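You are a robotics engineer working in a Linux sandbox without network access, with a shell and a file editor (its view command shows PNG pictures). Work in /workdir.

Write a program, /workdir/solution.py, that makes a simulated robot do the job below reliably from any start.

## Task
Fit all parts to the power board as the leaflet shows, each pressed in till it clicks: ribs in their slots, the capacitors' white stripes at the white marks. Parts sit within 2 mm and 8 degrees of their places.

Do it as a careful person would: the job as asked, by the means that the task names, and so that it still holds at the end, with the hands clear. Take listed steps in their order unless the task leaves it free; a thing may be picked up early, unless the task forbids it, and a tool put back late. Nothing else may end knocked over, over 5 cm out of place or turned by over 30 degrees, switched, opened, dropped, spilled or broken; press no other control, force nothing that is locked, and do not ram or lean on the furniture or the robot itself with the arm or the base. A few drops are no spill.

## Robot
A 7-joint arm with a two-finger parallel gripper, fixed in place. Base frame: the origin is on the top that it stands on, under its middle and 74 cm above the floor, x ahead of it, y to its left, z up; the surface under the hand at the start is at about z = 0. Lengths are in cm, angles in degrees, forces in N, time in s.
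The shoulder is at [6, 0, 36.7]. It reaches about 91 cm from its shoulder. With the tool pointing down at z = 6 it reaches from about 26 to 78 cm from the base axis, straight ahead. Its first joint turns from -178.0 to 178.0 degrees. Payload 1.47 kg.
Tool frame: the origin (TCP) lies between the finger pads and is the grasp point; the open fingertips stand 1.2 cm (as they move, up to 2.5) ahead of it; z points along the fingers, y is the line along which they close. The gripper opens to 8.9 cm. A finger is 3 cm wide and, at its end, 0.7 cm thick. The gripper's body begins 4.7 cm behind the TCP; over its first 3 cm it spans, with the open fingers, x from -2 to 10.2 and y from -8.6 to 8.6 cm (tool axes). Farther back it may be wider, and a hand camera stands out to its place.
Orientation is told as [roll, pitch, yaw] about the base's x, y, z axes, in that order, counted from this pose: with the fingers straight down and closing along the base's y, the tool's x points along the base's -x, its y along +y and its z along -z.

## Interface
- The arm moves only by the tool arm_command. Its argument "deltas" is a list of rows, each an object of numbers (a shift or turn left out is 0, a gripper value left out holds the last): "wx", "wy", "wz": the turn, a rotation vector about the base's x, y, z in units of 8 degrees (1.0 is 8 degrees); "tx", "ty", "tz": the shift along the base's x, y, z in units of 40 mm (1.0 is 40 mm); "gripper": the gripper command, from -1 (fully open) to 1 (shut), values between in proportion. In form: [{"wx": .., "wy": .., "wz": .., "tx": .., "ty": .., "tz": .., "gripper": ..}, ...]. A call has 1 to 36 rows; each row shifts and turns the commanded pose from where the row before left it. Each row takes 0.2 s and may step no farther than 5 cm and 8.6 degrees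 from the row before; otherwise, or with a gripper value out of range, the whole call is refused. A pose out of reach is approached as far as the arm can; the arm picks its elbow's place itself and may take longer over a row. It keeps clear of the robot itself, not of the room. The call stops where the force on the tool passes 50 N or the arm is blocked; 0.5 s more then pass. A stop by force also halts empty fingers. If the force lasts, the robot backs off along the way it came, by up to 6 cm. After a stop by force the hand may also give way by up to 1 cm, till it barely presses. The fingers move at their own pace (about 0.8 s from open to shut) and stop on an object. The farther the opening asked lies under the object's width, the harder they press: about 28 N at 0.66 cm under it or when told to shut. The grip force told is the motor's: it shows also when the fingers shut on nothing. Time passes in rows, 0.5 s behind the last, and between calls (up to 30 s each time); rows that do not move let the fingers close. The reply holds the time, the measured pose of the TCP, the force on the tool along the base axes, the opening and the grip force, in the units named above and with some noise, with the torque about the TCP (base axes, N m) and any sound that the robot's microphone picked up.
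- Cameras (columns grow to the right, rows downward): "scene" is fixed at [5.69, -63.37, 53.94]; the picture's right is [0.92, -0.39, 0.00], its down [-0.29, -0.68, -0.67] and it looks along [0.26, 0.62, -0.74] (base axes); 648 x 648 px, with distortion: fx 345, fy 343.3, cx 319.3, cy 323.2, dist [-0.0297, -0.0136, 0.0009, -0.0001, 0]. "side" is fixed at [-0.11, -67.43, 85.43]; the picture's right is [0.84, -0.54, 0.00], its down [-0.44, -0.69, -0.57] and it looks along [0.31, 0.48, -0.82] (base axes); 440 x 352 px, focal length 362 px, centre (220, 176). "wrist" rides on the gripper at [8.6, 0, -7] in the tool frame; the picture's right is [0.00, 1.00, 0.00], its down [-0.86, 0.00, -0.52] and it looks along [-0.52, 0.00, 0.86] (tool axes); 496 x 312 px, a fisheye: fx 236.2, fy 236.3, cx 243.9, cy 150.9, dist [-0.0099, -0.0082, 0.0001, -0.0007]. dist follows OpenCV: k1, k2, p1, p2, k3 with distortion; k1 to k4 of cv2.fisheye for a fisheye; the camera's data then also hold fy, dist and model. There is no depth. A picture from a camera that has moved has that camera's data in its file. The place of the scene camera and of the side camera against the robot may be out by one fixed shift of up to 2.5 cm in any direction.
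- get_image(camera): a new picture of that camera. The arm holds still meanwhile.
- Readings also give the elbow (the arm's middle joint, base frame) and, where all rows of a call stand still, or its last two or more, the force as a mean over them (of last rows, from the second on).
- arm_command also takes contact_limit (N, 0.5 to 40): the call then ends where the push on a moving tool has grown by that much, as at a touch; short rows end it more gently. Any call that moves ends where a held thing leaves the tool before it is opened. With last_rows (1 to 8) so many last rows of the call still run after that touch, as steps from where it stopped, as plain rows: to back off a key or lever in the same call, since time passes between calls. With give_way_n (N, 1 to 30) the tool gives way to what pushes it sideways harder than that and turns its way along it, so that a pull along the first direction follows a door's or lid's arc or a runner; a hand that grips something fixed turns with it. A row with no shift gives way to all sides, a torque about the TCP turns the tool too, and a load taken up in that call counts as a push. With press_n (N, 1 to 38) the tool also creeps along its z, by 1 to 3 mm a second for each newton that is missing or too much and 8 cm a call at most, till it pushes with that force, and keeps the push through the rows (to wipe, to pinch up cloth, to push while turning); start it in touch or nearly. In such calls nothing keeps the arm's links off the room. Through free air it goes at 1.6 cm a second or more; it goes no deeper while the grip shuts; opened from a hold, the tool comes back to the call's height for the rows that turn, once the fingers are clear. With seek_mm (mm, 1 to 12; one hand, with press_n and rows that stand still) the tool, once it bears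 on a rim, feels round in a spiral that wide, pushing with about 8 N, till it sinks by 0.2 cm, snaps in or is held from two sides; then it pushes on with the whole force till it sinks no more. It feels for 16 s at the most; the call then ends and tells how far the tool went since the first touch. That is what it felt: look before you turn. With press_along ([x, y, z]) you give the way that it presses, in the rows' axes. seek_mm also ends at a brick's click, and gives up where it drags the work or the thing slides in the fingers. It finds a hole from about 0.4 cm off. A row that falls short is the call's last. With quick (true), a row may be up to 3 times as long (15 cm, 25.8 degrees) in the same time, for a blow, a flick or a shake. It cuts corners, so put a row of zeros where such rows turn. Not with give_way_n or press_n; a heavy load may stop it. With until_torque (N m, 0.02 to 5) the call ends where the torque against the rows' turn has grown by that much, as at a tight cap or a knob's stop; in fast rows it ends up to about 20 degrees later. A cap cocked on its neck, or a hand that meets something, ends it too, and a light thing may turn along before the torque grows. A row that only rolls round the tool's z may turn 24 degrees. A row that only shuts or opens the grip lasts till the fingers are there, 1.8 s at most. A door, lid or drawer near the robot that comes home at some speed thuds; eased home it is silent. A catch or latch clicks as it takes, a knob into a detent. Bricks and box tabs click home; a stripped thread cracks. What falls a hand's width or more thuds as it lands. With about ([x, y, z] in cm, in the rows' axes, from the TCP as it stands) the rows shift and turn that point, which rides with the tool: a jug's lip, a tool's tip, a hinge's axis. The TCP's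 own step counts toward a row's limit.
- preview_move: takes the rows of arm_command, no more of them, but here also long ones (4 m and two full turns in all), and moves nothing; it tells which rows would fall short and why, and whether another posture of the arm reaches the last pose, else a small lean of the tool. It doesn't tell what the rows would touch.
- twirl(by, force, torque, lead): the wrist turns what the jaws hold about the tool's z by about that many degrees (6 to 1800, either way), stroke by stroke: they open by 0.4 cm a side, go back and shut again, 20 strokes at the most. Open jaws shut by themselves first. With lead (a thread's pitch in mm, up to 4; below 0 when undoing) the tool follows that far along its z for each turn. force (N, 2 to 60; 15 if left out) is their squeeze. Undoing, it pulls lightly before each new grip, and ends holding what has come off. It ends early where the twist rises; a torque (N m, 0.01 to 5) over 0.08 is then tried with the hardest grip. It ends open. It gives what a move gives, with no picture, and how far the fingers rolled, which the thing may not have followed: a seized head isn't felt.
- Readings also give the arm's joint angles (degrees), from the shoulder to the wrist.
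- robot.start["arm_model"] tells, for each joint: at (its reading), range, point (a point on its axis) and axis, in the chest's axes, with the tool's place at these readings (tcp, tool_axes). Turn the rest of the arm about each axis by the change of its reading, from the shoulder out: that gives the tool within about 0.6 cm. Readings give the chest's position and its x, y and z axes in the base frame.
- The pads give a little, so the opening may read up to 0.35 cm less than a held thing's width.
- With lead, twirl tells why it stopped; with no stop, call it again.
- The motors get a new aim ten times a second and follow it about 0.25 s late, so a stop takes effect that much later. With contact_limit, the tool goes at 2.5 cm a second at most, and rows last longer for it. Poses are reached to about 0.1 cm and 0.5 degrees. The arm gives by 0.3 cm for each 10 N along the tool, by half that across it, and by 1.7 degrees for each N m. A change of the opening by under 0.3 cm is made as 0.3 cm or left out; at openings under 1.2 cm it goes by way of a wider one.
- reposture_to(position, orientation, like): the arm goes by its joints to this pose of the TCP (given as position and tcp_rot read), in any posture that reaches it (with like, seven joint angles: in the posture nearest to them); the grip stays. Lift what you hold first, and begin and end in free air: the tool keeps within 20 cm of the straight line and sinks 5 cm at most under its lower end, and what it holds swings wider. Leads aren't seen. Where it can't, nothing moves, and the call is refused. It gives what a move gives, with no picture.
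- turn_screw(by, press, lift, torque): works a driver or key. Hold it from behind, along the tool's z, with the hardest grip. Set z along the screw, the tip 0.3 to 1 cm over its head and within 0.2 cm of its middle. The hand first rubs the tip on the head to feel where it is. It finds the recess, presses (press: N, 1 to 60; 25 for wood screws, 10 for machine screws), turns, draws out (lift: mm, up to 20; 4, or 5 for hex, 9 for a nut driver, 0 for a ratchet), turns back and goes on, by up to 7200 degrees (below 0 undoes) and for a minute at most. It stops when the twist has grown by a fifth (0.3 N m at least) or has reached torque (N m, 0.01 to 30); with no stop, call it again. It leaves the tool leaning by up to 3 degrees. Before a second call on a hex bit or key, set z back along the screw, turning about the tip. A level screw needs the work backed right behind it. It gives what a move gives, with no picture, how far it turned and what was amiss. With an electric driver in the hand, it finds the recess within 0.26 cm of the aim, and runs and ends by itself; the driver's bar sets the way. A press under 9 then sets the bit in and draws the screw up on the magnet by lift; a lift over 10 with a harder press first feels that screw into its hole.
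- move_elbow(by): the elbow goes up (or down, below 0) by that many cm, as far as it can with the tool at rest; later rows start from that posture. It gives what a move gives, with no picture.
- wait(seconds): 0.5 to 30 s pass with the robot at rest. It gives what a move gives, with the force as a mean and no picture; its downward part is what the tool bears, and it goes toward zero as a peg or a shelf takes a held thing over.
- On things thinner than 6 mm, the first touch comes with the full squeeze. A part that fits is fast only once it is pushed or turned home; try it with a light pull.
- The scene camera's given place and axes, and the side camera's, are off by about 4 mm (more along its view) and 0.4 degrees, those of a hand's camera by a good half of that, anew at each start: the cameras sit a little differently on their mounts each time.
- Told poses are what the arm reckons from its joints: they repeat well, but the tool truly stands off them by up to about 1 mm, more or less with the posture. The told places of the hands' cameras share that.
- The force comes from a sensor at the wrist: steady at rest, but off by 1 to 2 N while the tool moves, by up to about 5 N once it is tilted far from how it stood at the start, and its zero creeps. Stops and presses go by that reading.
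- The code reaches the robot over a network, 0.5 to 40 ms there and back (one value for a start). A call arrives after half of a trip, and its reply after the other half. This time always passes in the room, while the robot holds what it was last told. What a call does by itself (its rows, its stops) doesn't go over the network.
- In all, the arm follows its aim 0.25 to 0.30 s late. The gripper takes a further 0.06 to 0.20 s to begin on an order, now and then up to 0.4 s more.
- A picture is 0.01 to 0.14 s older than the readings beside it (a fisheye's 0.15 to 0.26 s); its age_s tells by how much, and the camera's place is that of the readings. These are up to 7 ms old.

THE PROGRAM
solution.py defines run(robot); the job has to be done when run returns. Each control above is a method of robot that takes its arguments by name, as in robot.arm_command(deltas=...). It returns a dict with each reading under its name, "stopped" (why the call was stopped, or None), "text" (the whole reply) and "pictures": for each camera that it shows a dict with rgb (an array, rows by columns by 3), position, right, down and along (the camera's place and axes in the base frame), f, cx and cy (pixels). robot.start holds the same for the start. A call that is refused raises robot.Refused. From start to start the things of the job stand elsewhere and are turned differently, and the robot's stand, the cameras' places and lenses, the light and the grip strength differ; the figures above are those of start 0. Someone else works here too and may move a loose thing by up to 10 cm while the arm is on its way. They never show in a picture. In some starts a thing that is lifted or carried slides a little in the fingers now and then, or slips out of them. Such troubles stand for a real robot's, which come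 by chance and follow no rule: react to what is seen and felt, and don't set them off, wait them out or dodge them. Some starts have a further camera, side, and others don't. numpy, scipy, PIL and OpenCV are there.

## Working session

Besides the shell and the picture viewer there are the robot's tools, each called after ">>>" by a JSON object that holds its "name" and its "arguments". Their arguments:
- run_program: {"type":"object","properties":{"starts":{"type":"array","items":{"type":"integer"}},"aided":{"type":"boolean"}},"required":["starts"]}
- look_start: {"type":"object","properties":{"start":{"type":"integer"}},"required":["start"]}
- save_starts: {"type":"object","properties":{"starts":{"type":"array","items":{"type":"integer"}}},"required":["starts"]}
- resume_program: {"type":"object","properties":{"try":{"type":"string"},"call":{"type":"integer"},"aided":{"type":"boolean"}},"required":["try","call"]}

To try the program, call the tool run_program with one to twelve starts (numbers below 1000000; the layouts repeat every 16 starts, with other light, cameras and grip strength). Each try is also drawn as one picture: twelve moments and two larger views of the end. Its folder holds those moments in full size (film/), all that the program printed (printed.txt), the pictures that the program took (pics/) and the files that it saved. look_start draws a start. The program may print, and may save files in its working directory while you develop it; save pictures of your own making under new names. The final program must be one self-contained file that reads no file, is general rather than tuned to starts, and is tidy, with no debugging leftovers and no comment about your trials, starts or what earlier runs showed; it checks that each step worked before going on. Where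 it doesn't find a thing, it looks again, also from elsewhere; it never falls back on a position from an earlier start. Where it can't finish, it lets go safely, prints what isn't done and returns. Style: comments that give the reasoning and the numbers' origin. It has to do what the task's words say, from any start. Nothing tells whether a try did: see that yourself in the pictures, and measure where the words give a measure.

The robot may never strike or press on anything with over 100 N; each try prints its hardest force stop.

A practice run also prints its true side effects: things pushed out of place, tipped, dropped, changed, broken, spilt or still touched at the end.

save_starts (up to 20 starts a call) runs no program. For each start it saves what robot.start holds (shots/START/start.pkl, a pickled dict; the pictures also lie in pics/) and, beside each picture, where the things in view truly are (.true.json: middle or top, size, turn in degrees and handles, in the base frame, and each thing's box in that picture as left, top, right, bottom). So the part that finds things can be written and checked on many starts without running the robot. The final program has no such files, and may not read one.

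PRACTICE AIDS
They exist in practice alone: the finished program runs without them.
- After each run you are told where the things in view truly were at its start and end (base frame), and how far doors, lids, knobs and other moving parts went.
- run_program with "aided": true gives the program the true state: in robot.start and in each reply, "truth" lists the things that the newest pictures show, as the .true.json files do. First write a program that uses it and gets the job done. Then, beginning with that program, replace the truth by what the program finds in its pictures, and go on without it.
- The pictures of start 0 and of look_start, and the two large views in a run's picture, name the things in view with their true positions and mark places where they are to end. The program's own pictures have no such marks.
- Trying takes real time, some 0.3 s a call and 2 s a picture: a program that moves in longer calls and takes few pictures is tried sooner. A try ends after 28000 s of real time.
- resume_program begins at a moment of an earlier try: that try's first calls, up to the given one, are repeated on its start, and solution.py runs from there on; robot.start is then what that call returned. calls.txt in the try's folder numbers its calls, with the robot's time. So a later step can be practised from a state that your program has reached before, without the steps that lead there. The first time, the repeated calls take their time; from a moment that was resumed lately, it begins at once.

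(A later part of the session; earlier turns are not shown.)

```bash
cd /workdir/dev; cat src/20_vision.py
```

```text
# --------------------------------------------------------------------------- vision

def blur(image, sigma):
    return cv2.GaussianBlur(image, (0, 0), sigma)


def slopes_of(image):
    return [cv2.Sobel(image, -1, *order, ksize=1, scale=0.5) for order in ((1, 0), (0, 1))]


def grow(mask, pixels):
    size = 2 * int(round(pixels)) + 1
    return cv2.dilate(mask.astype(np.uint8), cv2.getStructuringElement(cv2.MORPH_ELLIPSE, (size, size))) > 0


def fill(image, known, sigma):
    """The image carried on smoothly from its known pixels into the others."""
    known = known.astype(np.float32)
    total, weight = 1e-9 * TABLE.astype(np.float32), 1e-9
    for scale, share in ((1, 1), (3, 1e-2), (8, 1e-4)):
        total = total + share * blur(image * known[..., None], sigma * scale)
        weight = weight + share * blur(known, sigma * scale)[..., None]
    return total / weight


def hue_mask(image, hue):
    """The pixels that show a part's colour. The limits lie midway between its ratios of red
    and blue to green and those of the table (0.9, 1.12)."""
    r, g, b = np.moveaxis(image + 8, -1, 0)
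    r, b = r / g, b / g
    if hue == "blue":
        return (b > 1.45) & (r < 1.0)
    if hue == "green":
        return (r < 0.7) & (b < 0.8)
    if hue == "copper":
        return (r > 1.2) & (b < 0.9)
    if hue == "yellow":
        return (r > 0.9) & (r <= 1.2) & (b < 0.7)
    if hue == "red":
        return (r > 1.35) & (b >= 0.9)
    return (r > 0.87) & (r < 1.15) & (b > 0.9) & (b < 1.25) & (g < np.where(b < 1.08 * r, 110, 62))


class View:
    """A picture with its camera. mount corrects the told place of the hand's camera."""

    def __init__(self, picture, mount=np.eye(4), gain=1.0):
        axes = np.array([picture["right"], picture["down"], picture["along"]], float).T
        self.told = pose(picture["position"], Rotation.from_matrix(axes).as_matrix())
        self.T = self.told @ mount
        self.rgb = picture["rgb"]
        self.gain = gain
        self.focal = np.array([picture["f"], picture.get("fy", picture["f"])])
        self.centre = np.array([picture["cx"], picture["cy"]])
        self.fisheye = picture.get("model") == "fisheye"
        self.k = np.array(picture.get("dist", np.zeros(5)), float)
        self.hand = []      # the hand's solids, in the base frame

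    @property
    def image(self):
        return self.rgb * np.float32(self.gain)

    def stretch(self, square):
        """The lens's radial distortion (its tangential terms stay under half a pixel)."""
        terms = self.k[:4] if self.fisheye else self.k[[0, 1, 4]]
        return np.polyval(np.r_[terms[::-1], 1], square)

    def project(self, points):
        p = (np.asarray(points) - self.T[:3, 3]) @ self.T[:3, :3]
        side = np.maximum(np.hypot(p[..., 0], p[..., 1]), 1e-9)
        angle = np.arctan2(side, p[..., 2])
        radius = np.minimum(angle, 1.5) if self.fisheye else np.tan(np.minimum(angle, 1.0))
        return p[..., :2] * (radius * self.stretch(radius ** 2) / side)[..., None] * self.focal + self.centre

    def rays(self, u, v):
        """Unit rays through pixels, in the base frame."""
        x, y = (u - self.centre[0]) / self.focal[0], (v - self.centre[1]) / self.focal[1]
        seen = radius = np.maximum(np.hypot(x, y), 1e-9)
        for _ in range(3):
            radius = seen / self.stretch(radius ** 2)
        angle = radius if self.fisheye else np.arctan(radius)
        side = np.sin(angle) / seen
        return np.stack([x * side, y * side, np.cos(angle)], -1) @ self.T[:3, :3].T

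    def inside(self, uv, border=2):
        """Whether pixels lie in the picture; the fisheye's goes black 1 radian off its axis."""
        height, width = self.rgb.shape[:2]
        ok = np.all((uv >= border) & (uv <= np.array([width, height]) - 1 - border), -1)
        off_axis = np.linalg.norm((uv - self.centre) / self.focal, axis=-1)
        return ok & (off_axis < (0.97 if self.fisheye else 1.3))

    def open_sight(self):
        """The pixels that show the room, well clear of the hand."""
        whole = Patch(self)
        return whole.valid & ~grow(np.isfinite(whole.depth_of(self.hand)), 8)

    def sample(self, image, points, outside=np.nan):
        """An image's values where points appear in it."""
        uv = self.project(points)
        u, v = np.moveaxis(np.clip(uv + 0.5, 0, np.subtract(image.shape[::-1], 1)).astype(int), -1, 0)
        return np.where(self.inside(uv), image[v, u], outside)


class Patch:
    """A window of a view round some points, in cells of `step` pixels with `fine` rays a side."""

    def __init__(self, view, points=None, margin=0, step=1, fine=1):
        self.view, self.step, self.fine = view, step, fine
        size = np.array(view.rgb.shape[1::-1])
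        uv = np.array([0 * size, size]) if points is None else view.project(points.reshape(-1, 3))
        self.low = np.clip(uv.min(0) - margin, 0, size - 4 * step).astype(int)
        cells = np.maximum((np.minimum(uv.max(0) + margin, size) - self.low) // step, 4).astype(int)
        (u0, v0), (u1, v1) = self.low, self.low + cells * step
        self.size = tuple(cells)
        self.image = self.shrink(view.rgb[v0:v1, u0:u1] * np.float32(view.gain))
        self.origin = view.T[:3, 3]
        grid = self.grid(1)
        self.valid = view.inside(np.stack(grid, -1))
        self.centre_rays = view.rays(*grid)
        rays = view.rays(*self.grid(fine)) if fine > 1 else self.centre_rays
        self.rays = np.ascontiguousarray(np.moveaxis(rays, -1, 0), np.float32)

    def grid(self, fine):
        return np.meshgrid(*[low - 0.5 + (np.arange(n * fine) + 0.5) * self.step / fine
                             for low, n in zip(self.low, self.size)])

    def shrink(self, image):
        return cv2.resize(image, self.size, interpolation=cv2.INTER_AREA)

    def render(self, model, T):
        """The depth of the model along each ray, and the number of the face met (-1: none)."""
        back = inverse(T)
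        origin = carry(back, self.origin)
        rays = np.tensordot(back[:3, :3].astype(np.float32), self.rays, 1)
        uv = (self.view.project(carry(T, model.corners)) - self.low + 0.5) * self.fine / self.step
        low, high = uv.min(1), uv.max(1)
        bulge = 1 + 0.1 * (high - low).max(1, keepdims=True)    # the lens bends long edges
        windows = np.maximum(np.hstack([low - bulge, high + bulge]), 0).astype(int)
        depth = np.full(rays.shape[1:], np.inf, np.float32)
        faces = np.full(rays.shape[1:], -1)
        for n, (solid, (u0, v0, u1, v1)) in enumerate(zip(model.solids, windows)):
            so_far = depth[v0:v1, u0:u1]
            if so_far.size:
                t, face = solid.hit(origin, rays[:, v0:v1, u0:u1])
                nearer = t < so_far
                np.copyto(so_far, t, where=nearer)
                np.copyto(faces[v0:v1, u0:u1], model.faces[n][face], where=nearer)
        if model is CAPACITOR:
            side = faces == 0
            upward = T[2, :2] @ (origin[:2, None] + rays[:2, side] * depth[side]) / model.half[0]
            faces[side] = len(model.colours) - 1 - np.clip(upward * BANDS, 0, BANDS - 1).astype(int)
        return depth, faces

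    def nearest(self, depth):
        """The least depth in each cell."""
        if self.fine == 1:
            return depth
        return cv2.erode(depth, np.ones((self.fine, self.fine), np.uint8), anchor=(0, 0))[::self.fine, ::self.fine]

    def depth_of(self, solids):
        if not solids:
            return np.full(self.valid.shape, np.inf, np.float32)
        return self.nearest(self.render(Model(solids), np.eye(4))[0])


class Match(Patch):
    """A patch made ready for laying a model over it near the pose T.

    others: solids that may hide it. slack: how far (cm) it may be from T.
    """

    def __init__(self, view, model, T, others=(), step=1, fine=1, slack=0.3):
        self.range = np.linalg.norm(T[:3, 3] - view.T[:3, 3])
        self.cell = step * self.range / view.focal[0]       # cm to a cell, at the thing
        super().__init__(view, carry(T, model.corners), step * (4 + slack / self.cell), step, fine)
        self.model = model
        hand = self.depth_of(view.hand)         # the fingers may also be behind what they hold
        self.front = cv2.erode(np.minimum(self.depth_of(list(others)), hand), np.ones((3, 3), np.uint8))
        self.valid &= ~grow(hand < self.range - 4, 2 / step)
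        # What lies behind the thing is guessed from round it, but never from its own colour.
        covered = np.isfinite(self.nearest(self.render(model, T)[0]))
        if isinstance(model, Kind):
            covered |= hue_mask(self.image, model.hue) & np.isinf(self.front)
        covered = grow(covered, max(1, 2 / step))
        self.behind = np.where(covered[..., None], fill(self.image, ~covered & self.valid, 1.5), self.image)
        # How many cells a ray's turn moves its picture, to the right and downward.
        r = self.centre_rays
        down, right = np.gradient(r, axis=0), np.gradient(r, axis=1)
        self.per_turn = [n / np.sum(n * d, -1, keepdims=True)
                         for n, d in ((np.cross(down, r), right), (np.cross(right, r), down))]

    def paint(self, faces):
        """The picture that the model would give, each face as bright as it is seen to be."""
        nominal = self.model.colours
        colours = np.vstack([0.75 * nominal, np.zeros((1, 3), np.float32)])
        on = faces >= 0
        which = faces[on]
        rows, columns = np.nonzero(on)
        rows, columns = rows // self.fine, columns // self.fine
        seen = self.visible[rows, columns].astype(np.float32)
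        count = np.bincount(which, seen, len(nominal))[:, None] + 0.5 * self.fine ** 2
        rest = self.behind * (1 - self.shrink(on.astype(np.float32)))[..., None]
        softness = 0.8 / self.step      # the lens's own blur is about 0.8 pixels
        for _ in range(2):
            left = (self.image - blur(self.shrink(colours[faces]) + rest, softness))[rows, columns]
            change = np.stack([np.bincount(which, left[:, c] * seen, len(nominal)) for c in range(3)], 1)
            wanted = colours[:-1] + change / count
            # Shade and sheen change a face's brightness and pale it, but leave its hue.
            lit = nominal * np.clip(np.sum(wanted * nominal, 1) / np.sum(nominal ** 2, 1), 0.25, 1.5)[:, None]
            play = 3 + 0.16 * lit.mean(1, keepdims=True)
            colours[:-1] = np.clip(wanted, lit - play, lit + 1.3 * play)
        return blur(self.shrink(colours[faces]) + rest, softness)

    def compare(self, T, soften=0.0, edges_only=False):
        """Gauss-Newton terms (H, g) for nudging T, and the areas of misfit that Fit tells of."""
        depth, faces = self.render(self.model, T)
        depth = self.nearest(depth)
        reach = 2 * int(2.5 + 2 * soften) + 1
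        depth = np.where(np.isfinite(depth), depth, cv2.erode(depth, np.ones((reach, reach), np.uint8)))
        self.visible = self.valid & (self.front > np.minimum(depth, 1e3) - 0.15) | self.valid & np.isinf(depth)
        painted = self.paint(faces)
        error = (self.image - painted) * self.visible[..., None]
        hidden = self.valid & ~self.visible
        bare = self.misfit(self.image - self.behind)
        left = np.where(hidden, bare, self.misfit(error))
        own = self.visible & np.isfinite(depth)         # the model's cells and a rim round them
        a, b = (np.array(slopes_of(blur(image, 0.6)))[:, own].ravel() for image in (painted, self.image))
        areas = np.array([left.sum(), left[own].sum(), bare[own].sum(), a @ b, a @ a, b @ b]) * self.cell ** 2
        if soften:
            error, painted = blur(error, soften), blur(painted, soften)
        if edges_only:
            error = error - blur(error, 3 + 2 * soften)
        slopes = slopes_of(painted)
        use = own & (np.sum(slopes[0] ** 2 + slopes[1] ** 2, -1) > 4)
        error, far = error[use], depth[use][:, None]
        arm = self.origin + self.centre_rays[use] * far - T[:3, 3]
        flows = [np.hstack([d[use], np.cross(arm, d[use])]) / far for d in self.per_turn]
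        weight = 1 - self.misfit(error)
        J = -sum(s[use][:, :, None] * f[:, None, :] for s, f in zip(slopes, flows)).reshape(-1, 6)
        # Neighbouring cells err alike, so each counts as if its noise were 60 levels.
        weighted = J.T * np.repeat(weight, error.shape[1]) / 60.0 ** 2
        return weighted @ J, weighted @ error.ravel(), areas

    def details(self, T, rim):
        """The fine detail of the model and of the picture, rim cm inside the model's outline."""
        self.compare(T)
        faces = self.render(self.model, T)[1]
        inner = self.visible & ~grow(self.shrink(np.float32(faces < 0)) > 0.5, rim / self.cell)
        shades = self.model.colours * np.resize(np.float32([0.6, 0.6, 1]), len(self.model.colours))[:, None]
        images = [np.log(image + 20) for image in (blur(self.shrink(shades[faces]), 0.8), self.image)]
        return np.array([(image - blur(image, 0.7 / self.cell))[inner].ravel() for image in images])

    @staticmethod
    def misfit(error):
        """0 to 1 for each cell: half at an error of 30 levels."""
        square = np.mean(error ** 2, -1)
        return square / (square + 30.0 ** 2)


class Outline(Match):
    """A match by the part's colour and by black alone. Shade and sheen can't mislead it,
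    so it finds its way from further off."""

    def __init__(self, view, model, T, others, *sizes):
        super().__init__(view, model, T, others, *sizes)
        (u0, v0), (u1, v1) = self.low, self.low + np.multiply(self.size, self.step)
        self.image = self.shrink(self.marks(blur(view.image[v0:v1, u0:u1], 0.6)))
        known = Model(list(others))
        faces = self.render(known, np.eye(4))[1]
        explained = self.shrink(self.marks(known.colours)[faces] * (faces >= 0)[..., None])
        self.behind = self.image * (cv2.dilate(explained, np.ones((3, 3), np.uint8)) > 0)

    def marks(self, image):
        own, black = hue_mask(image, self.model.hue), hue_mask(image, "black")
        return np.float32(np.stack([70 * own, 30 * black], -1))

    def paint(self, faces):
        on = np.float32(faces >= 0)
        marks = self.shrink(self.marks(self.model.colours)[faces] * on[..., None])
        return blur(marks + self.behind * (1 - self.shrink(on))[..., None], 0.5)


class Fit:
    """A pose with its information matrix. left: the area (square cm) that stays unexplained.
    share: the misfit where the model lies, against that of the bare background there (shown).
    edges: how well the model's edges and the picture's agree, as a correlation."""

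    def __init__(self, T, H, areas):
        self.T, self.H, self.left, self.shown = T, H, areas[0], areas[2]
        self.share = (areas[1] + 0.1) / (areas[2] + 0.1)
        self.edges = areas[3] / np.sqrt(areas[4] * areas[5] + 1)


def belief(sigmas, axes=np.eye(3)):
    """The information matrix of standard errors (3 in cm, 3 in degrees) along given axes."""
    both = np.kron(np.eye(2), axes)
    return both @ np.diag(1 / np.r_[sigmas[:3], np.radians(sigmas[3:])] ** 2) @ both.T


def align(matches, T, softens, prior=None, edges_only=False):
    """Nudge T till the model lies over the pictures; prior is (pose, information).

    Edges that don't match yet make the steps fall short, so steps that keep going the
    same way are lengthened.
    """
    boost, last = 1, None
    for soften in softens:
        terms = [m.compare(T, soften, edges_only) for m in matches]
        seen, g, areas = (sum(t) for t in zip(*terms))
        H = belief([1, 1, 1, 30, 30, 30])
        if prior is not None:
            H, g = H + prior[1], g + prior[1] @ offset(prior[0], T)
        step = np.linalg.solve(H + seen, g)
        if last is not None:
            onward = (step @ seen @ last) / (last @ seen @ last + 1e-9)
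            boost = min(2 * boost, 8) if onward > 0.6 else max(boost / 2, 1) if onward > 0 else 1
        last, step = step, np.linalg.solve(H + seen / boost, g)
        T = nudged(T, step / max(1, np.linalg.norm(step[:3]) / 0.8, np.linalg.norm(step[3:]) / 0.35))
    return Fit(T, seen, areas)
```

```bash
cd /workdir/dev; cat src/30_arm.py src/35_eye.py
```

```text
# ------------------------------------------------------------------------------ arm

WIDEST = 8.88
CAMERA = pose((8.6, 0, -7), np.array([[0, 1, 0], [-0.8568, 0, -0.5156], [-0.5156, 0, 0.8568]]).T)


def tip_reach(opening):
    """How far the fingertips stand ahead of the TCP: they swing on links (from pictures)."""
    return np.interp(opening, (0, 1.3, 2.2, 3.1, 4.4, 6.7, WIDEST), (2.43, 2.53, 2.53, 2.48, 2.37, 1.96, 1.23))


def finger_solids(inner, outer):
    """The space that the fingers sweep between two openings, in the tool frame."""
    tip = max(tip_reach(inner), tip_reach(outer))
    return [box(1.5, (s * inner / 2, s * (outer / 2 + thick)), (tip - back, tip - front), BLACK)
            for s in (-1, 1) for thick, front, back in ((0.68, 0, 1.7), (1.3, 1.7, 4.2))]


def bulk_solids(opening):
    """The four links and the body's front; then body, wrist and camera (from the scene camera)."""
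    links = [box(1.6, (s * opening / 2, s * (opening / 2 + out)), z, BLACK)
             for s in (-1, 1) for out, z in ((2.6, (-3.4, -1.5)), (4.2, (-7.5, -3.4)))]
    return [*links, box(2.5, 5.5, (-8, -4.7), WHITE), box(3.7, 5.2, (-18, -8), WHITE), box(3.7, 3.7, (-26, -18), WHITE),
            box((-5.4, -2.5), 1.7, (-12.5, -8), BLACK), box((3.7, 8), 1, (-13, -8.5), BLACK),
            box(1.6, 1.6, (-2.6, 0.3), BLACK).placed(CAMERA)]


def skin(solids, spacing):
    """Points all over the outside of the solids' boxes."""
    points = []
    for s in solids:
        grid = np.array(list(itertools.product(*[np.linspace(-1, 1, int(2 * h / spacing) + 2) for h in s.half])))
        grid = grid[np.abs(grid).max(1) > 0.999]
        if s.bore is not None:
            grid[:, :2] /= np.maximum(np.hypot(grid[:, :1], grid[:, 1:2]), 1)
        points.append(carry(s.T, grid * s.half))
    return np.vstack(points)


def carry_all(poses, points):
    """Points (n x 3) under each of many poses (m x 4 x 4)."""
    return points @ np.swapaxes(poses[:, :3, :3], 1, 2) + poses[:, None, :3, 3]


@functools.lru_cache(maxsize=None)
def hand_points(inner, outer):
    return skin(finger_solids(inner, outer), 0.6), skin(bulk_solids(outer), 2.0)


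class Room:
    """A map of the height of everything. What is clear of it can also go straight up."""

    CELL, SPAN = 0.15, 105

    def __init__(self, solids):
        size = int(2 * self.SPAN / self.CELL)
        self.maps = {0: np.zeros((size, size), np.float32)}
        for solid in solids:
            i, j = self.cells(carry(solid.T, CORNERS * solid.half))
            window = np.s_[i.min():i.max() + 1, j.min():j.max() + 1]
            x, y = (np.mgrid[window] + 0.5) * self.CELL - self.SPAN
            drop, _ = solid.hit((x, y, 200.0), np.float32(-Z).reshape(3, 1, 1))
            np.maximum(self.maps[0][window], 200 - drop, out=self.maps[0][window])

    def cells(self, points):
        return [np.clip(((points[..., k] + self.SPAN) / self.CELL).astype(int), 0, len(self.maps[0]) - 1)
                for k in (0, 1)]

    def height(self, points, within=0.0):
        """The greatest height within that distance of each point."""
        n = int(round(within / self.CELL))
        if n not in self.maps:
            self.maps[n] = cv2.dilate(self.maps[0], np.ones((2 * n + 1, 2 * n + 1), np.uint8))
        return self.maps[n][tuple(self.cells(points))]

    def clear(self, poses, points, beside, below):
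        placed = carry_all(poses, points)
        return np.all(placed[..., 2] >= self.height(placed, beside) + below, 1)

    def takes_hand(self, tools, inner, outer, margin):
        """Which tool poses keep the fingers a margin off everything, and the rest further."""
        fingers, bulk = hand_points(round(inner, 1), round(outer, 1))
        ok = self.clear(tools, fingers, margin, max(0.17, 0.7 * margin))
        ok[ok] = self.clear(tools[ok], bulk, 0.45 + margin, 0.35 + margin)
        return ok

    def takes_arm(self, joints):
        """joints: the places of the seven joints, for many postures. A link's radius is 5.5."""
        share = np.linspace(0, 1, 6)[:, None, None, None]
        ends = joints[:, [3, 4, 6]]
        along = ends[:, :2] * share + ends[:, 1:] * (1 - share)
        return np.all(along[..., 2] >= self.height(along, 5.5) + 6.5, (0, 2))


def turns(axis, degrees):
    return Rotation.from_rotvec(np.radians(degrees)[..., None] * axis).as_matrix()


class Chain:
    """The arm's kinematics. Stretched upright, its joints turn about z, y, z, y, z, y, z."""

    def __init__(self, start):
        model, chest = start["arm_model"], pose(start["chest position"], np.array(start["chest axes"]).T)
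        self.zero = np.array(model["at"])
        self.points = carry(chest, model["point"])
        self.axes = unit(np.array(model["axis"]) @ chest[:3, :3].T)
        self.tool = chest @ pose(model["tcp"], Rotation.from_matrix(np.array(model["tool_axes"]).T).as_matrix())
        tools, joints = self.forward(np.zeros((1, 7)))
        self.upright, (self.shoulder, elbow, wrist) = tools[0], joints[0, [1, 3, 4]]
        self.upper, self.fore, self.hand = elbow - self.shoulder, wrist - elbow, tools[0, :3, 3] - wrist
        # Ten degrees inside the ranges; further where the arm would be straight or fold on itself.
        self.low, self.high = np.array(model["range"]).T + [[10], [-10]]
        self.low[3], self.high[3], self.low[4], self.high[4] = 32, 153, -140, 140

    def forward(self, postures):
        """The tool's pose and the joints' places for each posture."""
        T, joints = np.tile(np.eye(4), (len(postures), 1, 1)), []
        for point, axis, angle in zip(self.points, self.axes, (postures - self.zero).T):
            joints.append(carry_all(T, point[None])[:, 0])
            T[:, :3, :3] = T[:, :3, :3] @ turns(axis, angle)
            T[:, :3, 3] = joints[-1] - T[:, :3, :3] @ point
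        return T @ self.tool, np.stack(joints, 1)

    def postures(self, tool, step=4.0):
        """All postures that reach a pose, for the last joint taken in steps.

        That joint fixes the wrist's place, whose distance fixes the elbow's bend; the
        forearm must then be square to the sixth axis, which leaves two solutions.
        """
        q7 = np.tile(np.arange(self.low[6], self.high[6], step), 2)
        R6 = tool[:3, :3] @ self.upright[:3, :3].T @ turns(Z, -q7)
        span = tool[:3, 3] - R6 @ self.hand - self.shoulder
        a, b = np.linalg.norm(self.upper), np.linalg.norm(self.fore)
        bend = (np.sum(span ** 2, 1) - a * a - b * b) / (2 * a * b)
        q4 = np.degrees(np.arccos(np.clip(bend, -1, 1))) + heading(self.upper[::-2]) - heading(self.fore[::-2])
        local = turns(Y, -q4) @ self.upper + self.fore
        span6 = np.einsum("nji,nj->ni", R6, span)
        ratio = local[:, 2] / np.hypot(span6[:, 0], span6[:, 2])
        branch = np.repeat([1, -1], len(q7) // 2)
        q6 = np.degrees(branch * np.arccos(np.clip(ratio, -1, 1)) - np.arctan2(span6[:, 0], span6[:, 2]))
        R5 = R6 @ turns(Y, -q6)
        span5 = np.einsum("nji,nj->ni", R5, span)
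        q5 = heading(local.T) - heading(span5.T)
        R3 = R5 @ turns(Z, -q5) @ turns(Y, -q4)
        q1, q3 = np.degrees(np.arctan2(R3[:, 1, 2], R3[:, 0, 2])), np.degrees(np.arctan2(R3[:, 2, 1], -R3[:, 2, 0]))
        q2, mirrored = lean(R3[:, :, 2]), np.abs(q3) > 90
        q = np.stack([q1 + 180 * mirrored, np.where(mirrored, -q2, q2), q3 + 180 * mirrored, q4, q5, q6, q7], 1)
        q = (q + 180) % 360 - 180
        return q[(np.abs(bend) < 1) & (np.abs(ratio) < 1) & np.all((q >= self.low) & (q <= self.high), 1)]

    def best(self, tool, room, near=None, step=4.0):
        """The easiest posture for a pose and its cost, or (None, inf)."""
        q = self.postures(tool, step)
        if len(q):
            q = q[room.takes_arm(self.forward(q)[1])]
        if not len(q):
            return None, np.inf
        cost = np.sum((q[:, [2, 4]] / [90, 90]) ** 2, 1)
        cost += np.sum(((q[:, [3, 5, 6]] - [95, 45, 0]) / [60, 100, 165]) ** 4, 1)
        # Keep the elbow from behind the base, and leave it some bend in hand to lift the tool.
        cost += np.maximum(-25 - q[:, 1], 0) / 15 + np.maximum(np.abs(q[:, 3] - 93) - 53, 0) / 7
        if near is not None:
            cost += np.abs(q - near).max(1) / 100
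        return q[cost.argmin()], cost.min()


def line(A, B, pace=4.5, swing=8.0):
    """Poses from after A to B, a row apart."""
    distance, angle = apart(B, A)
    n = max(1, int(np.ceil(max(distance / pace, angle / swing))))
    return np.array([nudged(A, offset(B, A) * k / n) for k in range(1, n + 1)])


class Arm:
    """Moves the hand. aim: the commanded pose. load: points of what it holds (tool frame)."""

    def __init__(self, robot):
        self.robot, self.chain = robot, Chain(robot.start)
        self.opening, self.load, self.dice = WIDEST, None, np.random.default_rng(0)
        self.note(robot.start)
        self.aim = self.tool

    def note(self, reply):
        turned = Rotation.from_euler("xyz", reply["tcp_rot"], degrees=True).as_matrix()
        self.tool, self.joints = pose(reply["position"], turned @ DOWN), np.array(reply["joint angles"])
        self.width, self.grip = reply["gripper_width"], reply["grip_force"]
        self.force = np.array(reply.get("mean force", reply["contact_force"]))
        self.heard = " ".join(row for row in reply["text"].splitlines() if row.startswith("heard"))
        self.stopped = reply["stopped"]

    def follow(self, poses, rest=0, **options):
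        """Go through poses a row each, then rest for some rows; tells why it was stopped."""
        grip = float(np.clip(1 - 2 * self.opening / WIDEST, -1, 1))
        steps = [offset(B, A) / np.repeat([4, np.radians(8)], 3) for A, B in zip([self.aim, *poses], poses)]
        rows = [dict(zip(("tx", "ty", "tz", "wx", "wy", "wz"), map(float, step)), gripper=grip) for step in steps]
        rows += [{"gripper": grip}] * rest
        for first in range(0, len(rows), 36):
            self.note(self.robot.arm_command(deltas=rows[first:first + 36], **options))
            if self.stopped:
                break
        self.aim = self.tool if self.stopped or "press_n" in options else [self.aim, *poses][-1]
        return self.stopped

    def glide(self, target, pace=4.5, **options):
        return self.follow(line(self.aim, target, pace), **options)

    def settle(self, target):
        """Correct what is off by more than the arm's own steps allow (0.12 cm, 0.5 degrees)."""
        for _ in range(3):
            error = offset(self.tool, target)
            off = np.abs(error) > np.repeat([0.085, np.radians(0.45)], 3)
            if not off.any():
                break
            self.aim = nudged(target, np.where(off, error, offset(self.aim, target)))
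            self.must(self.glide(target, rest=1))

    def set_opening(self, opening):
        self.opening = min(opening, WIDEST)
        self.follow([], rest=1)

    def press(self, force, rest=6, **options):
        """Push down. A push alone makes the arm creep outward, so it gives way sideways."""
        return self.follow([], rest=rest, press_n=float(np.clip(force, 1, 38)), press_along=[0, 0, -1], give_way_n=1, **options)

    @staticmethod
    def must(stopped):
        if stopped:
            raise Trouble(stopped)

    def free(self, tools, room, margin):
        widths = (self.width, self.width) if self.load is not None else sorted((self.width, self.opening))
        ok = room.takes_hand(tools, *widths, margin)
        return ok.all() and (self.load is None or room.clear(tools, self.load, margin, margin).all())

    def climb(self, tool, posture, room):
        """The way up from a pose: (clearance of hand and load, pose, posture) every 2 cm.
        Where the arm would fold or stretch too far it also leads outward or inward."""
        points = np.vstack([*hand_points(2.0, 2.0)] + ([] if self.load is None else [self.load]))
        way = [(carry(tool, points)[:, 2].min(), tool, posture)]
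        while way[-1][0] < 30:
            clearance, tool, posture = way[-1]
            easier = unit((tool[:3, 3] - self.chain.shoulder) * [1, 1, 0]) * np.sign(posture[3] - 90)
            for aside in (0, 1, 2.5, 4):
                higher = shifted(tool, 2 * Z + aside * easier)
                reached = self.nearest(higher, posture, 20)
                if reached is not None and (not aside or self.free(line(tool, higher, 1.0), room, 0.15)):
                    way.append((clearance + 2, higher, reached))
                    break
            else:
                break
        return way

    def travel(self, target, room):
        """Go to a pose: up, across as low as is safe (what slips out falls less far), down."""
        goal, _ = self.chain.best(target, room, self.joints, step=1.0)
        if goal is None:
            raise Trouble("out of reach")
        ways = self.climb(self.aim, self.joints, room), self.climb(target, goal, room)
        for height in (1.5, 3.5, 6.5, 9.5, 14, 20, 30):
            up, down = (way[:1 + sum(step[0] < height for step in way)] for way in ways)
            (_, start, first), (_, end, last) = up[-1], down[-1]
            lift, sink = [step[1] for step in up[1:]], [step[1] for step in down[-2::-1]]
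            straight = self.nearest(end, first, 45)
            if straight is not None and np.abs(straight - last).max() < 25:
                if self.free(line(start, end, 1.0, 2.0), room, 1.0):
                    # The arm follows late, so it waits a row at each corner.
                    return self.must(self.follow(lift + lift[-1:] + [*line(start, end), end] + sink, rest=1))
            route = self.route(first, last, room, tries=0 if height < 6 else 30 if height < 30 else 150)
            if route:
                if lift or self.load is None and abs(self.width - self.opening) > 0.3:
                    self.must(self.follow(lift, rest=1))
                for posture in route:
                    self.swing(posture)
                return self.must(self.follow([*line(self.aim, end)] + sink, rest=1))
        raise Trouble("no free way")

    def nearest(self, tool, posture, within):
        """The posture that rows would lead to from a given one, if one is within so many degrees."""
        q = self.chain.postures(tool, step=1.0)
        change = np.linalg.norm(q - posture, axis=1)
        return q[change.argmin()] if len(q) and change.min() < within else None

    def sweep(self, first, last):
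        return self.chain.forward(np.linspace(first, last, int(np.abs(last - first).max() / 2) + 2))

    def passes(self, first, last, room):
        tools, joints = self.sweep(first, last)
        return room.takes_arm(joints).all() and self.free(tools, room, 1.2)

    def route(self, first, last, room, tries):
        """Postures to pass on a free way. Where the tool would dip or swing wide on the direct
        one, some are tried at random beside it, the nearest first."""
        if self.passes(first, last, room):
            return [last]
        if not (self.passes(first, first, room) and self.passes(last, last, room)):
            return None
        for spread in np.linspace(5, 25, 150)[:tries]:
            shares = np.sort(self.dice.uniform(0.1, 0.9, (1 + (spread > 12), 1)), 0)
            aside = spread * self.dice.normal(size=7) * [0.5, 1, 0.5, 1, 0.5, 1, 0.3]
            stops = [first, *np.clip(first + shares * (last - first) + aside, self.chain.low, self.chain.high), last]
            if all(self.passes(a, b, room) for a, b in zip(stops, stops[1:])):
                return stops[1:]
        return None

    def swing(self, posture, depth=0):
        """Go by the joints; in halves where the robot would find the tool's way too curved."""
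        tools, _ = self.sweep(self.joints, posture)
        places = tools[:, :3, 3]
        astray = np.linalg.norm(places - np.linspace(places[0], places[-1], len(places)), axis=1).max()
        if depth >= 3 or astray < 15 and places[:, 2].min() > min(places[0, 2], places[-1, 2]) - 3:
            angles = Rotation.from_matrix(tools[-1, :3, :3] @ DOWN).as_euler("xyz", degrees=True)
            try:
                self.note(self.robot.reposture_to(position=places[-1].tolist(), orientation=angles.tolist(),
                                                  like=posture.tolist()))
                self.aim = self.tool if self.stopped else tools[-1]
                return self.must(self.stopped)
            except self.robot.Refused as refusal:
                if depth >= 3:
                    raise Trouble(str(refusal)) from refusal
        self.swing((self.joints + posture) / 2, depth + 1)
        return self.swing(posture, depth + 1)


def looking(target, distance, yaw, slant, above=0.0):
    """The tool pose whose camera sees a point from a distance, along a line that runs towards
    yaw and is slant off the vertical, `above` degrees over the picture's middle."""
    sight = turn(Z, yaw) @ turn(Y, -slant) @ -Z
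    R = turn(Z, yaw) @ turn(Y, 31 - slant - above) @ DOWN       # the camera leans in by 31 degrees
    return pose(np.asarray(target) - distance * sight - R @ CAMERA[:3, 3], R)


class Eye:
    """The hand's camera, with what has been found out about its colours and its mount."""

    def __init__(self, arm):
        self.arm, self.gain, self.mount = arm, 1.0, np.eye(4)

    def snap(self):
        view = View(self.arm.robot.get_image(camera="wrist")["pictures"]["wrist"], self.mount, self.gain)
        width = self.arm.width
        view.hand = moved(finger_solids(width, width) + bulk_solids(width)[:5], self.arm.tool)
        return view

    def overlook(self, place, room, furthest=56):
        """A picture of a place from 43 cm up, where the hand passes over the leaflets."""
        foot = self.arm.chain.shoulder * [1, 1, 0]
        out = (place - foot) * [1, 1, 0]
        tools, costs = [], []
        for radius, twist in itertools.product(np.linspace(38, furthest, 4), range(-90, 91, 30)):
            camera = foot + radius * unit(out) + 43 * Z
            tool = looking(place, np.linalg.norm(place - camera), heading(-out) + twist, 0, 2)
            tilt = np.cross(-Z, unit(place - camera))
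            tools.append(shifted(nudged(pose(), np.r_[0, 0, 0, tilt]) @ shifted(tool, -place), place))
            costs.append(abs(radius - np.linalg.norm(out)) / 12 + abs(twist) / 150)
        return self.look_from(np.array(tools), np.array(costs), room)

    def look_at(self, target, room, earlier=(), distances=(17, 22, 28), axis=None):
        """A close picture of a point, from as new a side as the room and the arm allow,
        and along an axis if one is given."""
        options = np.array([(distance, yaw, slant, above) for distance in distances for yaw in range(0, 360, 20)
                            for slant, above in ((8, 8), (22, 8), (38, 8), (38, -8), (52, -8))])
        tools = np.array([looking(target, *option) for option in options])
        sights = (tools @ CAMERA)[:, :3, 3] - target
        costs = (options[:, 0] - distances[0]) / 6 + np.abs(options[:, 2] - 38) / 30 + (options[:, 3] < 0) / 3
        for view in earlier:
            angle = np.degrees(np.arccos(np.clip(unit(sights) @ unit(view.T[:3, 3] - target), -1, 1)))
            costs += 6 * np.maximum(1 - angle / 65, 0)
        if axis is not None:
            costs += 25 * np.maximum(0.72 - np.abs(unit(sights) @ axis), 0)
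        on_sight = target + sights[:, None] * np.linspace(0.25, 1, 10)[:, None]
        unhidden = np.all(on_sight[..., 2] > room.height(on_sight, 0.9), 1)
        return self.look_from(tools[unhidden], costs[unhidden], room)

    def look_from(self, tools, costs, room):
        """A picture from one of these poses: the cheapest, counting the arm's effort."""
        ranked = []
        for n in sorted(np.flatnonzero(room.takes_hand(tools, WIDEST, WIDEST, 1.3)), key=lambda n: costs[n]):
            if len(ranked) >= 12 and costs[n] > min(ranked)[0] - 0.3:
                break
            effort = self.arm.chain.best(tools[n], room, self.arm.joints, step=8.0)[1]
            if np.isfinite(effort):
                ranked.append((costs[n] + effort / 2, n))
        self.arm.opening = WIDEST
        for _, n in sorted(ranked)[:6]:
            try:
                self.arm.travel(tools[n], room)
                return self.snap()
            except Trouble as trouble:
                print("No view from there:", trouble)
        raise Trouble("can't get a view")

    def calibrate(self, views, board, others):
        """Find the camera's mount: the one with which all views agree on the board's pose."""
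        for _ in range(3):
            priors = belief([10, 10, 0.03, 0.1, 0.1, 100]), belief([0.3, 0.3, 0.3, 0.4, 0.4, 0.4])
            H = np.kron(np.diag([1, 0]), priors[0]) + np.kron(np.diag([0, 1]), priors[1])
            g = np.r_[priors[0] @ offset(levelled(board), board), priors[1] @ offset(np.eye(4), self.mount)]
            for view in views:
                view.T = view.told @ self.mount
                fit = align([Match(view, BOARD, board, others, slack=0.5)], board, np.linspace(1, 0, 7), edges_only=True)
                # The arm's own reckoning adds an error to each view.
                weight = np.linalg.inv(np.linalg.inv(fit.H + np.eye(6)) + np.linalg.inv(RECKONING))
                # A camera that sits further one way sees the board further the other way.
                R, lever = view.T[:3, :3], np.cross(board[:3, 3] - view.T[:3, 3], np.eye(3))
                J = np.hstack([np.eye(6), -np.block([[R, lever @ R], [0 * R, R]])])
                H, g = H + J.T @ weight @ J, g + J.T @ weight @ offset(fit.T, board)
            step = np.linalg.solve(H, g)
            board, self.mount = nudged(board, step[:6]), nudged(self.mount, step[6:])
        return board


RECKONING = belief([0.04, 0.04, 0.04, 0.08, 0.08, 0.08])
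```

```bash
cd /workdir/dev; cat src/40_find.py src/45_parts.py
```

```text
# ------------------------------------------------------------------ finding fixtures

PLAN_CELL, PLAN_SPAN = 0.5, 100
PLAN = np.stack(np.meshgrid(*[np.arange(-PLAN_SPAN, PLAN_SPAN, PLAN_CELL)] * 2, [0.0], indexing="ij"), -1)[:, :, 0]


def plan_view(views, height):
    """The plane at a height as the views show it from above, and where any shows it."""
    points = PLAN + height * Z
    total, weights = 0, 1e-30
    for view in views:
        uv = view.project(points).astype(np.float32)
        seen = view.sample(view.open_sight(), points, False)
        away = view.T[:3, 3] - points
        weight = seen * (unit(away)[..., 2] * view.focal[0] / np.linalg.norm(away, axis=-1)) ** 8
        total = total + weight[..., None] * cv2.remap(blur(view.image, 0.8), uv, None, cv2.INTER_LINEAR)
        weights = weights + weight
    seen = weights > 1e-6
    plan = (total / weights[..., None]).astype(np.float32)
    plan[~seen] = plan[seen].mean(0)
    return plan, seen


def table_gain(views, board):
    """The factors that bring the table's colour, the commonest round the board, to TABLE."""
    plan, seen = plan_view(views, 0)
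    x, y, _ = np.moveaxis(carry(inverse(board), PLAN), -1, 0)
    colours = plan[seen & (np.abs(x) < 40) & (y > -25) & (y < 10) & ((np.abs(x) > 15) | (y < -10))]
    colour = np.median(colours, 0)
    for within in (0.2, 0.1, 0.06):
        ratio = np.log((colours + 1) / colour)
        alike = (np.ptp(ratio, axis=1) < within) & (np.abs(ratio.mean(1)) < 0.4)     # in light or shade
        colour = np.median(colours[alike], 0) if alike.any() else colour
    return views[0].gain * TABLE / colour


def top_view(model, radius):
    """A model's colours from above, on the table, and where it or a rim round it lies."""
    n = int(radius / PLAN_CELL)
    x, y = np.mgrid[-3 * n - 1:3 * n + 2, -3 * n - 1:3 * n + 2] * PLAN_CELL / 3
    drop, colours = np.full(x.shape, np.inf), np.tile(np.float32(TABLE), x.shape + (1,))
    for solid in model.solids:
        t, _ = solid.hit((x, y, 100.0), np.float32(-Z).reshape(3, 1, 1))
        colours[t < drop], drop = solid.colour, np.minimum(t, drop)
    return cv2.resize(colours, (2 * n + 1,) * 2, interpolation=cv2.INTER_AREA), grow(np.isfinite(drop)[1::3, 1::3], 3)


def best_places(model, plan, allowed, count):
    """The poses at which the model's top view is most like the plan view, with their likeness."""
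    colours, region = top_view(model, 19)
    n, (i, j) = len(region) // 2, np.nonzero(allowed)
    window = np.s_[max(i.min() - n, 0):i.max() + n, max(j.min() - n, 0):j.max() + n]
    pattern, image = shade_and_hue(colours), shade_and_hue(plan[window])
    image = np.clip(image, pattern.min((0, 1)), pattern.max((0, 1)))    # or bright parts would rule
    pattern, found = (pattern - pattern[region].mean(0)) * region[..., None], []
    for yaw in range(0, 360, 4):
        spin = cv2.getRotationMatrix2D((n, n), yaw, 1)
        turned, mask = (cv2.warpAffine(np.float32(a), spin, region.shape) for a in (pattern, region))
        cross = sum(cv2.filter2D(image[..., c], -1, turned[..., c]) for c in range(3))
        spread = cv2.filter2D(np.sum(image ** 2, -1), -1, mask)
        spread -= np.sum(cv2.filter2D(image, -1, mask) ** 2, -1) / mask.sum()
        # A faint likeness counts for less: the picture should vary about as much as the pattern.
        likeness = 2 * cross / (spread + np.sum(turned ** 2)) * allowed[window]
        at = np.unravel_index(likeness.argmax(), likeness.shape)
        found.append((likeness[at], pose(PLAN[window][at], yaw=yaw)))
    places = []
    for likeness, T in sorted(found, key=lambda f: -f[0]):
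        if all(apart(T, other)[0] > 6 or apart(T, other)[1] > 40 for _, other in places):
            places.append((likeness, T))
    return places[:count]


def shade_and_hue(image):
    """Fine detail of brightness, and colour: what glare and shade change least."""
    r, g, b = np.moveaxis(np.log(image + 20), -1, 0)
    return np.dstack([g - 0.8 * blur(g, 4), 2 * (g - r), 2 * (b - g)])


FLAT = belief([100, 100, 0.02, 0.05, 0.05, 1000])       # what stands on the table


def fit_fixture(fixture, views, T, others=(), rounds=8):
    """Align a fixture; gives its fit and how well the details agree (a correlation)."""
    matches = [Match(view, fixture, T, others, step=1 + (apart(view.T, T)[0] < 28), slack=1) for view in views]
    fit = align(matches, T, np.linspace(1, 0, rounds), (T, FLAT), edges_only=True)
    a, b = np.hstack([m.details(fit.T, 2.3 if fixture is BOARD else 0.6) for m in matches])
    return fit, a @ b / np.sqrt((a @ a + 1) * (b @ b + 1))


def find_fixture(fixture, views, allowed, others=()):
    """Where the views show a fixture best: its pose, likeness and agreement."""
    plan, seen = plan_view(views, fixture.sockets[0].floor[2, 3] + 0.4)
    found = [(None, 0, 0)]
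    for likeness, T in best_places(fixture, plan, allowed & seen, 3) if np.any(allowed & seen) else ():
        nearest = sorted((v for v in views if v.inside(v.project(T[:3, 3]))), key=lambda v: apart(v.T, T)[0])
        for way in (T, T @ pose(yaw=180)):
            fit, agreement = fit_fixture(fixture, nearest[:2] or views, way, others)
            found.append((levelled(fit.T), likeness, agreement))
    return max(found, key=lambda f: f[1] + f[2])


# A leaflet is an A3 card that leans back by 27 degrees on a fold. Its origin is the middle
# of its lower edge, with y to the back.
LEAFLET_FACE = pose(rotation=turn(X, 63.2))
LEAFLET = [box(21, (0, 29.7), (-0.3, 0), WHITE).placed(LEAFLET_FACE), box(21, (13, 19.3), (0, 26.5), WHITE)]


def find_leaflets(views, board):
    """The leaflets behind the board: white margins, with the table before and beside them."""
    along, up = np.linspace(-20, 20, 11), (1.5, 4, 6.5)
    inner = [(x, 0.9, 0) for x in along] + [(x, y, 0) for x in (-20.2, 20.2) for y in up]
    outer = [(x, -0.9, 0) for x in along] + [(x, y, 0) for x in (-21.9, 21.9) for y in up]
    points = carry(LEAFLET_FACE, inner + outer)
    whites = []
    for view in views:
        r, g, b = np.moveaxis(view.image, -1, 0)
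        white = blur(np.clip((r - 155) / 25, 0, 1) * (r > 0.92 * b) * (r < 1.3 * b), 1.0)
        whites.append(np.where(view.open_sight(), white, np.nan))

    def scores(places):
        poses = np.tile(board, (len(places), 1, 1))
        poses[:, :3, 3] = carry(board, places * [1, 1, 0])
        poses[:, :3, :3] = board[:3, :3] @ turns(Z, places[:, 2])
        placed, total, count = carry_all(poses, points), 0, 0.5
        for view, white in zip(views, whites):
            contrast = np.subtract(*np.split(view.sample(white, placed), 2, axis=1))
            total, count = total + np.nan_to_num(contrast), count + np.isfinite(contrast)
        return poses, np.mean(total / count, 1)

    def grid(*ranges):
        return np.stack(np.meshgrid(*ranges), -1).reshape(-1, 3)

    places = grid(np.arange(-14, 85, 2.0), np.arange(6, 28, 1.0), np.arange(-24, 25, 4.0))
    rough, found = scores(places)[1], []
    for _ in range(2):
        poses, fine = scores(places[rough.argmax()] + grid(*np.outer((4, 1.2, 4), np.linspace(-1, 1, 11))))
        found.append((poses[fine.argmax()], fine.max()))
        rough[np.abs(places[:, 0] - places[rough.argmax(), 0]) < 42] = -1
    return found


# --------------------------------------------------------------------- finding parts

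class Blob:
    """Something of a part's colour that hasn't been made out."""

    def __init__(self, hue, place, strength):
        self.hue, self.place, self.strength = hue, place, strength
        self.solid = tube(*place[:2], (0, max(place[2] + 2, 3)), 2.4, GREY)
        self.real = strength > (0.2 if hue == "black" else 0.08)        # shadows pass for a weak black


class Part:
    """A part. sure: its pose is beyond doubt. socket: the one that it has been pressed into."""

    def __init__(self, kind, T, sure):
        self.kind, self.T, self.sure, self.socket = kind, T, sure, None


def sightings(views, known, unreadable, centre, radius):
    """Blobs, strongest first: where the views agree on a colour that no known solid explains.

    unreadable(hue) gives the solids before which that colour means nothing.
    """
    cell, model = 0.4 if radius < 20 else 0.6, Model(known)
    span = np.arange(-radius, radius, cell)
    points = centre * [1, 1, 0] + np.stack(np.meshgrid(span, span, np.arange(0.4, 6.8, cell), indexing="ij"), -1)
    votes, counts = np.zeros((2, len(HUES)) + points.shape[:3], np.float32)
    for view in views:
        whole, image = Patch(view), blur(view.image, 0.7)
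        depth, faces = whole.render(model, np.eye(4))
        pixel = view.sample(np.arange(depth.size).reshape(depth.shape), points, 0)
        seen = view.open_sight().ravel()[pixel] & (np.linalg.norm(points - whole.origin, axis=-1) < depth.ravel()[pixel])
        per_cm = view.focal[0] / max(whole.origin[2], 12)
        for n, hue in enumerate(HUES):
            explained = hue_mask(model.colours, hue)[faces] & (faces >= 0) | np.isfinite(whole.depth_of(unreadable(hue)))
            explained = grow(explained, 1 + 0.25 * per_cm)
            coloured = hue_mask(image, hue) & ~explained
            coloured = ~grow(~grow(coloured, 0.5 * per_cm), 0.5 * per_cm)       # over ribs, lids and sheen
            telling = seen & ~explained.ravel()[pixel]
            votes[n] += telling & coloured.ravel()[pixel]
            counts[n] += telling
    blobs = []
    for hue, share in zip(HUES, votes / (counts + 0.4)):
        filled = ndimage.gaussian_filter(share ** 3, 0.7 / cell, mode="constant")
        peaks = (filled == ndimage.maximum_filter(filled, int(3 / cell))) & (filled > 0.04)
        blobs += [Blob(hue, place, strength) for place, strength in zip(points[peaks], filled[peaks])]
    return sorted(blobs, key=lambda blob: -blob.strength)


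def watching(views, model, T, others, cell, slack=0.3, way=Match):
    """Matches for the views that show the pose T, in cells of about that size (cm)."""
    views = [view for view in views if view.inside(view.project(T[:3, 3]), 8)]
    steps = [max(1, round(cell * view.focal[0] / apart(view.T, T)[0])) for view in views]
    return [way(view, model, T, others, step, 1 + (step > 1 or cell < 0.06), slack) for view, step in zip(views, steps)]


def alike(kind, A, B):
    """Whether two poses come to the same. A lying capacitor may roll as it likes, and
    which end of a terminal block is its top is settled by screws_seen."""
    if kind is CAPACITOR and lean(A[:3, 2]) > 45:
        return A[:3, 2] @ B[:3, 2] > 0.85
    same = [pose()] + [pose(yaw=180)] * kind.twofold + [END_OVER_END] * (kind in (SHORT, LONG))
    return min(apart(A, B @ other)[1] for other in same) < 30


END_OVER_END = pose(rotation=turn(Y, 180))


def screws_seen(views, kind, T, others):
    """Above 0 where T has a terminal block's screws at the right end, below 0 if at the other.

    The least green fifth of an end is 0.2 as green as the rest with screws, 0.85 without.
    """
    strip = np.stack(np.meshgrid(np.linspace(-1, 1, 15) * (kind.half[0] - 0.25), np.linspace(-0.3, 0.3, 5), 1.5), -1)
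    evidence = 0
    for view in views:
        facing = unit(view.T[:3, 3] - T[:3, 3]) @ T[:3, 2]
        points = carry(T, strip.reshape(-1, 3) * np.sign(facing))
        front = view.sample(Patch(view).depth_of(others + view.hand), points, 0)
        if abs(facing) > 0.35 and np.all(front > np.linalg.norm(points - view.T[:3, 3], axis=1) - 0.3):
            r, g, b = np.moveaxis(blur(view.image, 0.5), -1, 0)
            least, most = np.percentile(view.sample((2 * g - r - b) / (r + g + b + 20), points), (20, 85))
            if most > 0.25:
                evidence += np.sign(facing) * (abs(facing) - 0.25) * (0.58 - max(least, 0) / most)
    return evidence


RESTING = [turn(Z, yaw) @ face for yaw in range(0, 360, 30)
           for face in (turn(X, 0), turn(X, 90), turn(X, -90), turn(X, 180), turn(Y, 90), turn(Y, -90))]
FITS = 0.48     # a part in its true pose has a share of 0.1 to 0.45, in a false one mostly over 0.55


def improve(guesses, matches, softens):
    """Align each guess (kind, pose); gives the distinct results as (kind, fit), best first."""
    fits, distinct = [], []
    for kind, T in guesses:
        for match in matches:
            match.model = kind
        fits.append((kind, align(matches, T, softens)))
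    for kind, fit in sorted(fits, key=lambda f: f[1].left):
        if not any(kind is other and alike(kind, fit.T, kept.T) for other, kept in distinct):
            distinct.append((kind, fit))
    return distinct


def leading(fits, count):
    return [(kind, fit.T) for kind, fit in fits[:count]]


def rough_guesses(views, kinds, place, others, way):
    """The likeliest kinds and poses near a place, from every way that they could rest."""
    anything = Kind("part", (2.7, 2.7, 2.3), kinds[0].hue, [tube(0, 0, (-2.3, 2.3), 2.7, GREY)], (0, 0, 0))
    matches = watching(views, anything, pose(place), others, 0.25, 0.5, way)
    guesses = [(kind, pose((*place[:2], max(place[2], np.abs(R[2]) @ kind.half)), R)) for kind in kinds for R in RESTING]
    fits = improve(guesses, matches, (2, 1, 0.5))
    return leading(improve(leading(fits, 14), matches, np.repeat((1, 0.5, 0), 3)), 3)


def recognise(views, kinds, guesses, others):
    """The first guess has the outline right, but the part may be any way round within it.
    Gives the part that explains the views best and its share, or 1 if it can't be real."""
    kind, T = guesses[0]
    spins = [turn(Z, yaw) @ turn(X, flip) for yaw in range(0, 360, 20) for flip in (0, 180)]
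    guesses = guesses + [(other, T @ pose(rotation=R)) for other in kinds if np.abs(other.half - kind.half).max() < 0.6
                         for R in (spins if other is CAPACITOR else QUARTER_TURNS)
                         if abs(np.abs(R[2]) @ other.half - kind.half[2]) < 0.7]
    matches = [m for way in (Match, Outline) for m in watching(views, kind, T, others, 0.14, 0.6, way)]
    fits = improve(leading(improve(guesses, matches, (0.5, 0)), 4), matches, (0.5, 0, 0, 0, 0))
    kind, T = leading(fits, 1)[0]
    sure = len(fits) == 1 or fits[1][1].left > fits[0][1].left + 0.4
    if kind in (SHORT, LONG):
        screws = screws_seen(views, kind, T, others)
        T, sure = T if screws > 0 else T @ END_OVER_END, sure and abs(screws) > 0.07
    fit = align(watching(views, kind, T, others, 0.07), T, (0.5, 0, 0, 0))
    # A deep shadow or another black thing can pass for a relay, but never fits as sharply.
    real = fit.T[2, 3] > -0.5 and (fit.edges > 0.72 and fit.share < 0.38 if kind is RELAY else fit.edges > 0.3)
    return Part(kind, fit.T, sure and fit.share < FITS and fit.shown > 4), fit.share if real else 1


def steadied(kind, T, floor):
    """The pose made exactly level, if it's within a fit's error of resting flat on the floor
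    (a lying choke or card never does), else None."""
    k = np.abs(T[2, :3]).argmax()
    up, height = T[:3, k] * np.sign(T[2, k]), kind.half[k]
    if kind is CAPACITOR and k < 2:
        up = unit(Z - T[2, 2] * T[:3, 2])
    if lean(up) > 5 or abs(T[2, 3] - floor - height) > 0.3 or k < 2 and kind in (CHOKE, CONTROL, DRIVER):
        return None
    return nudged(T, np.r_[0, 0, floor + height - T[2, 3], np.cross(up, Z)])
```

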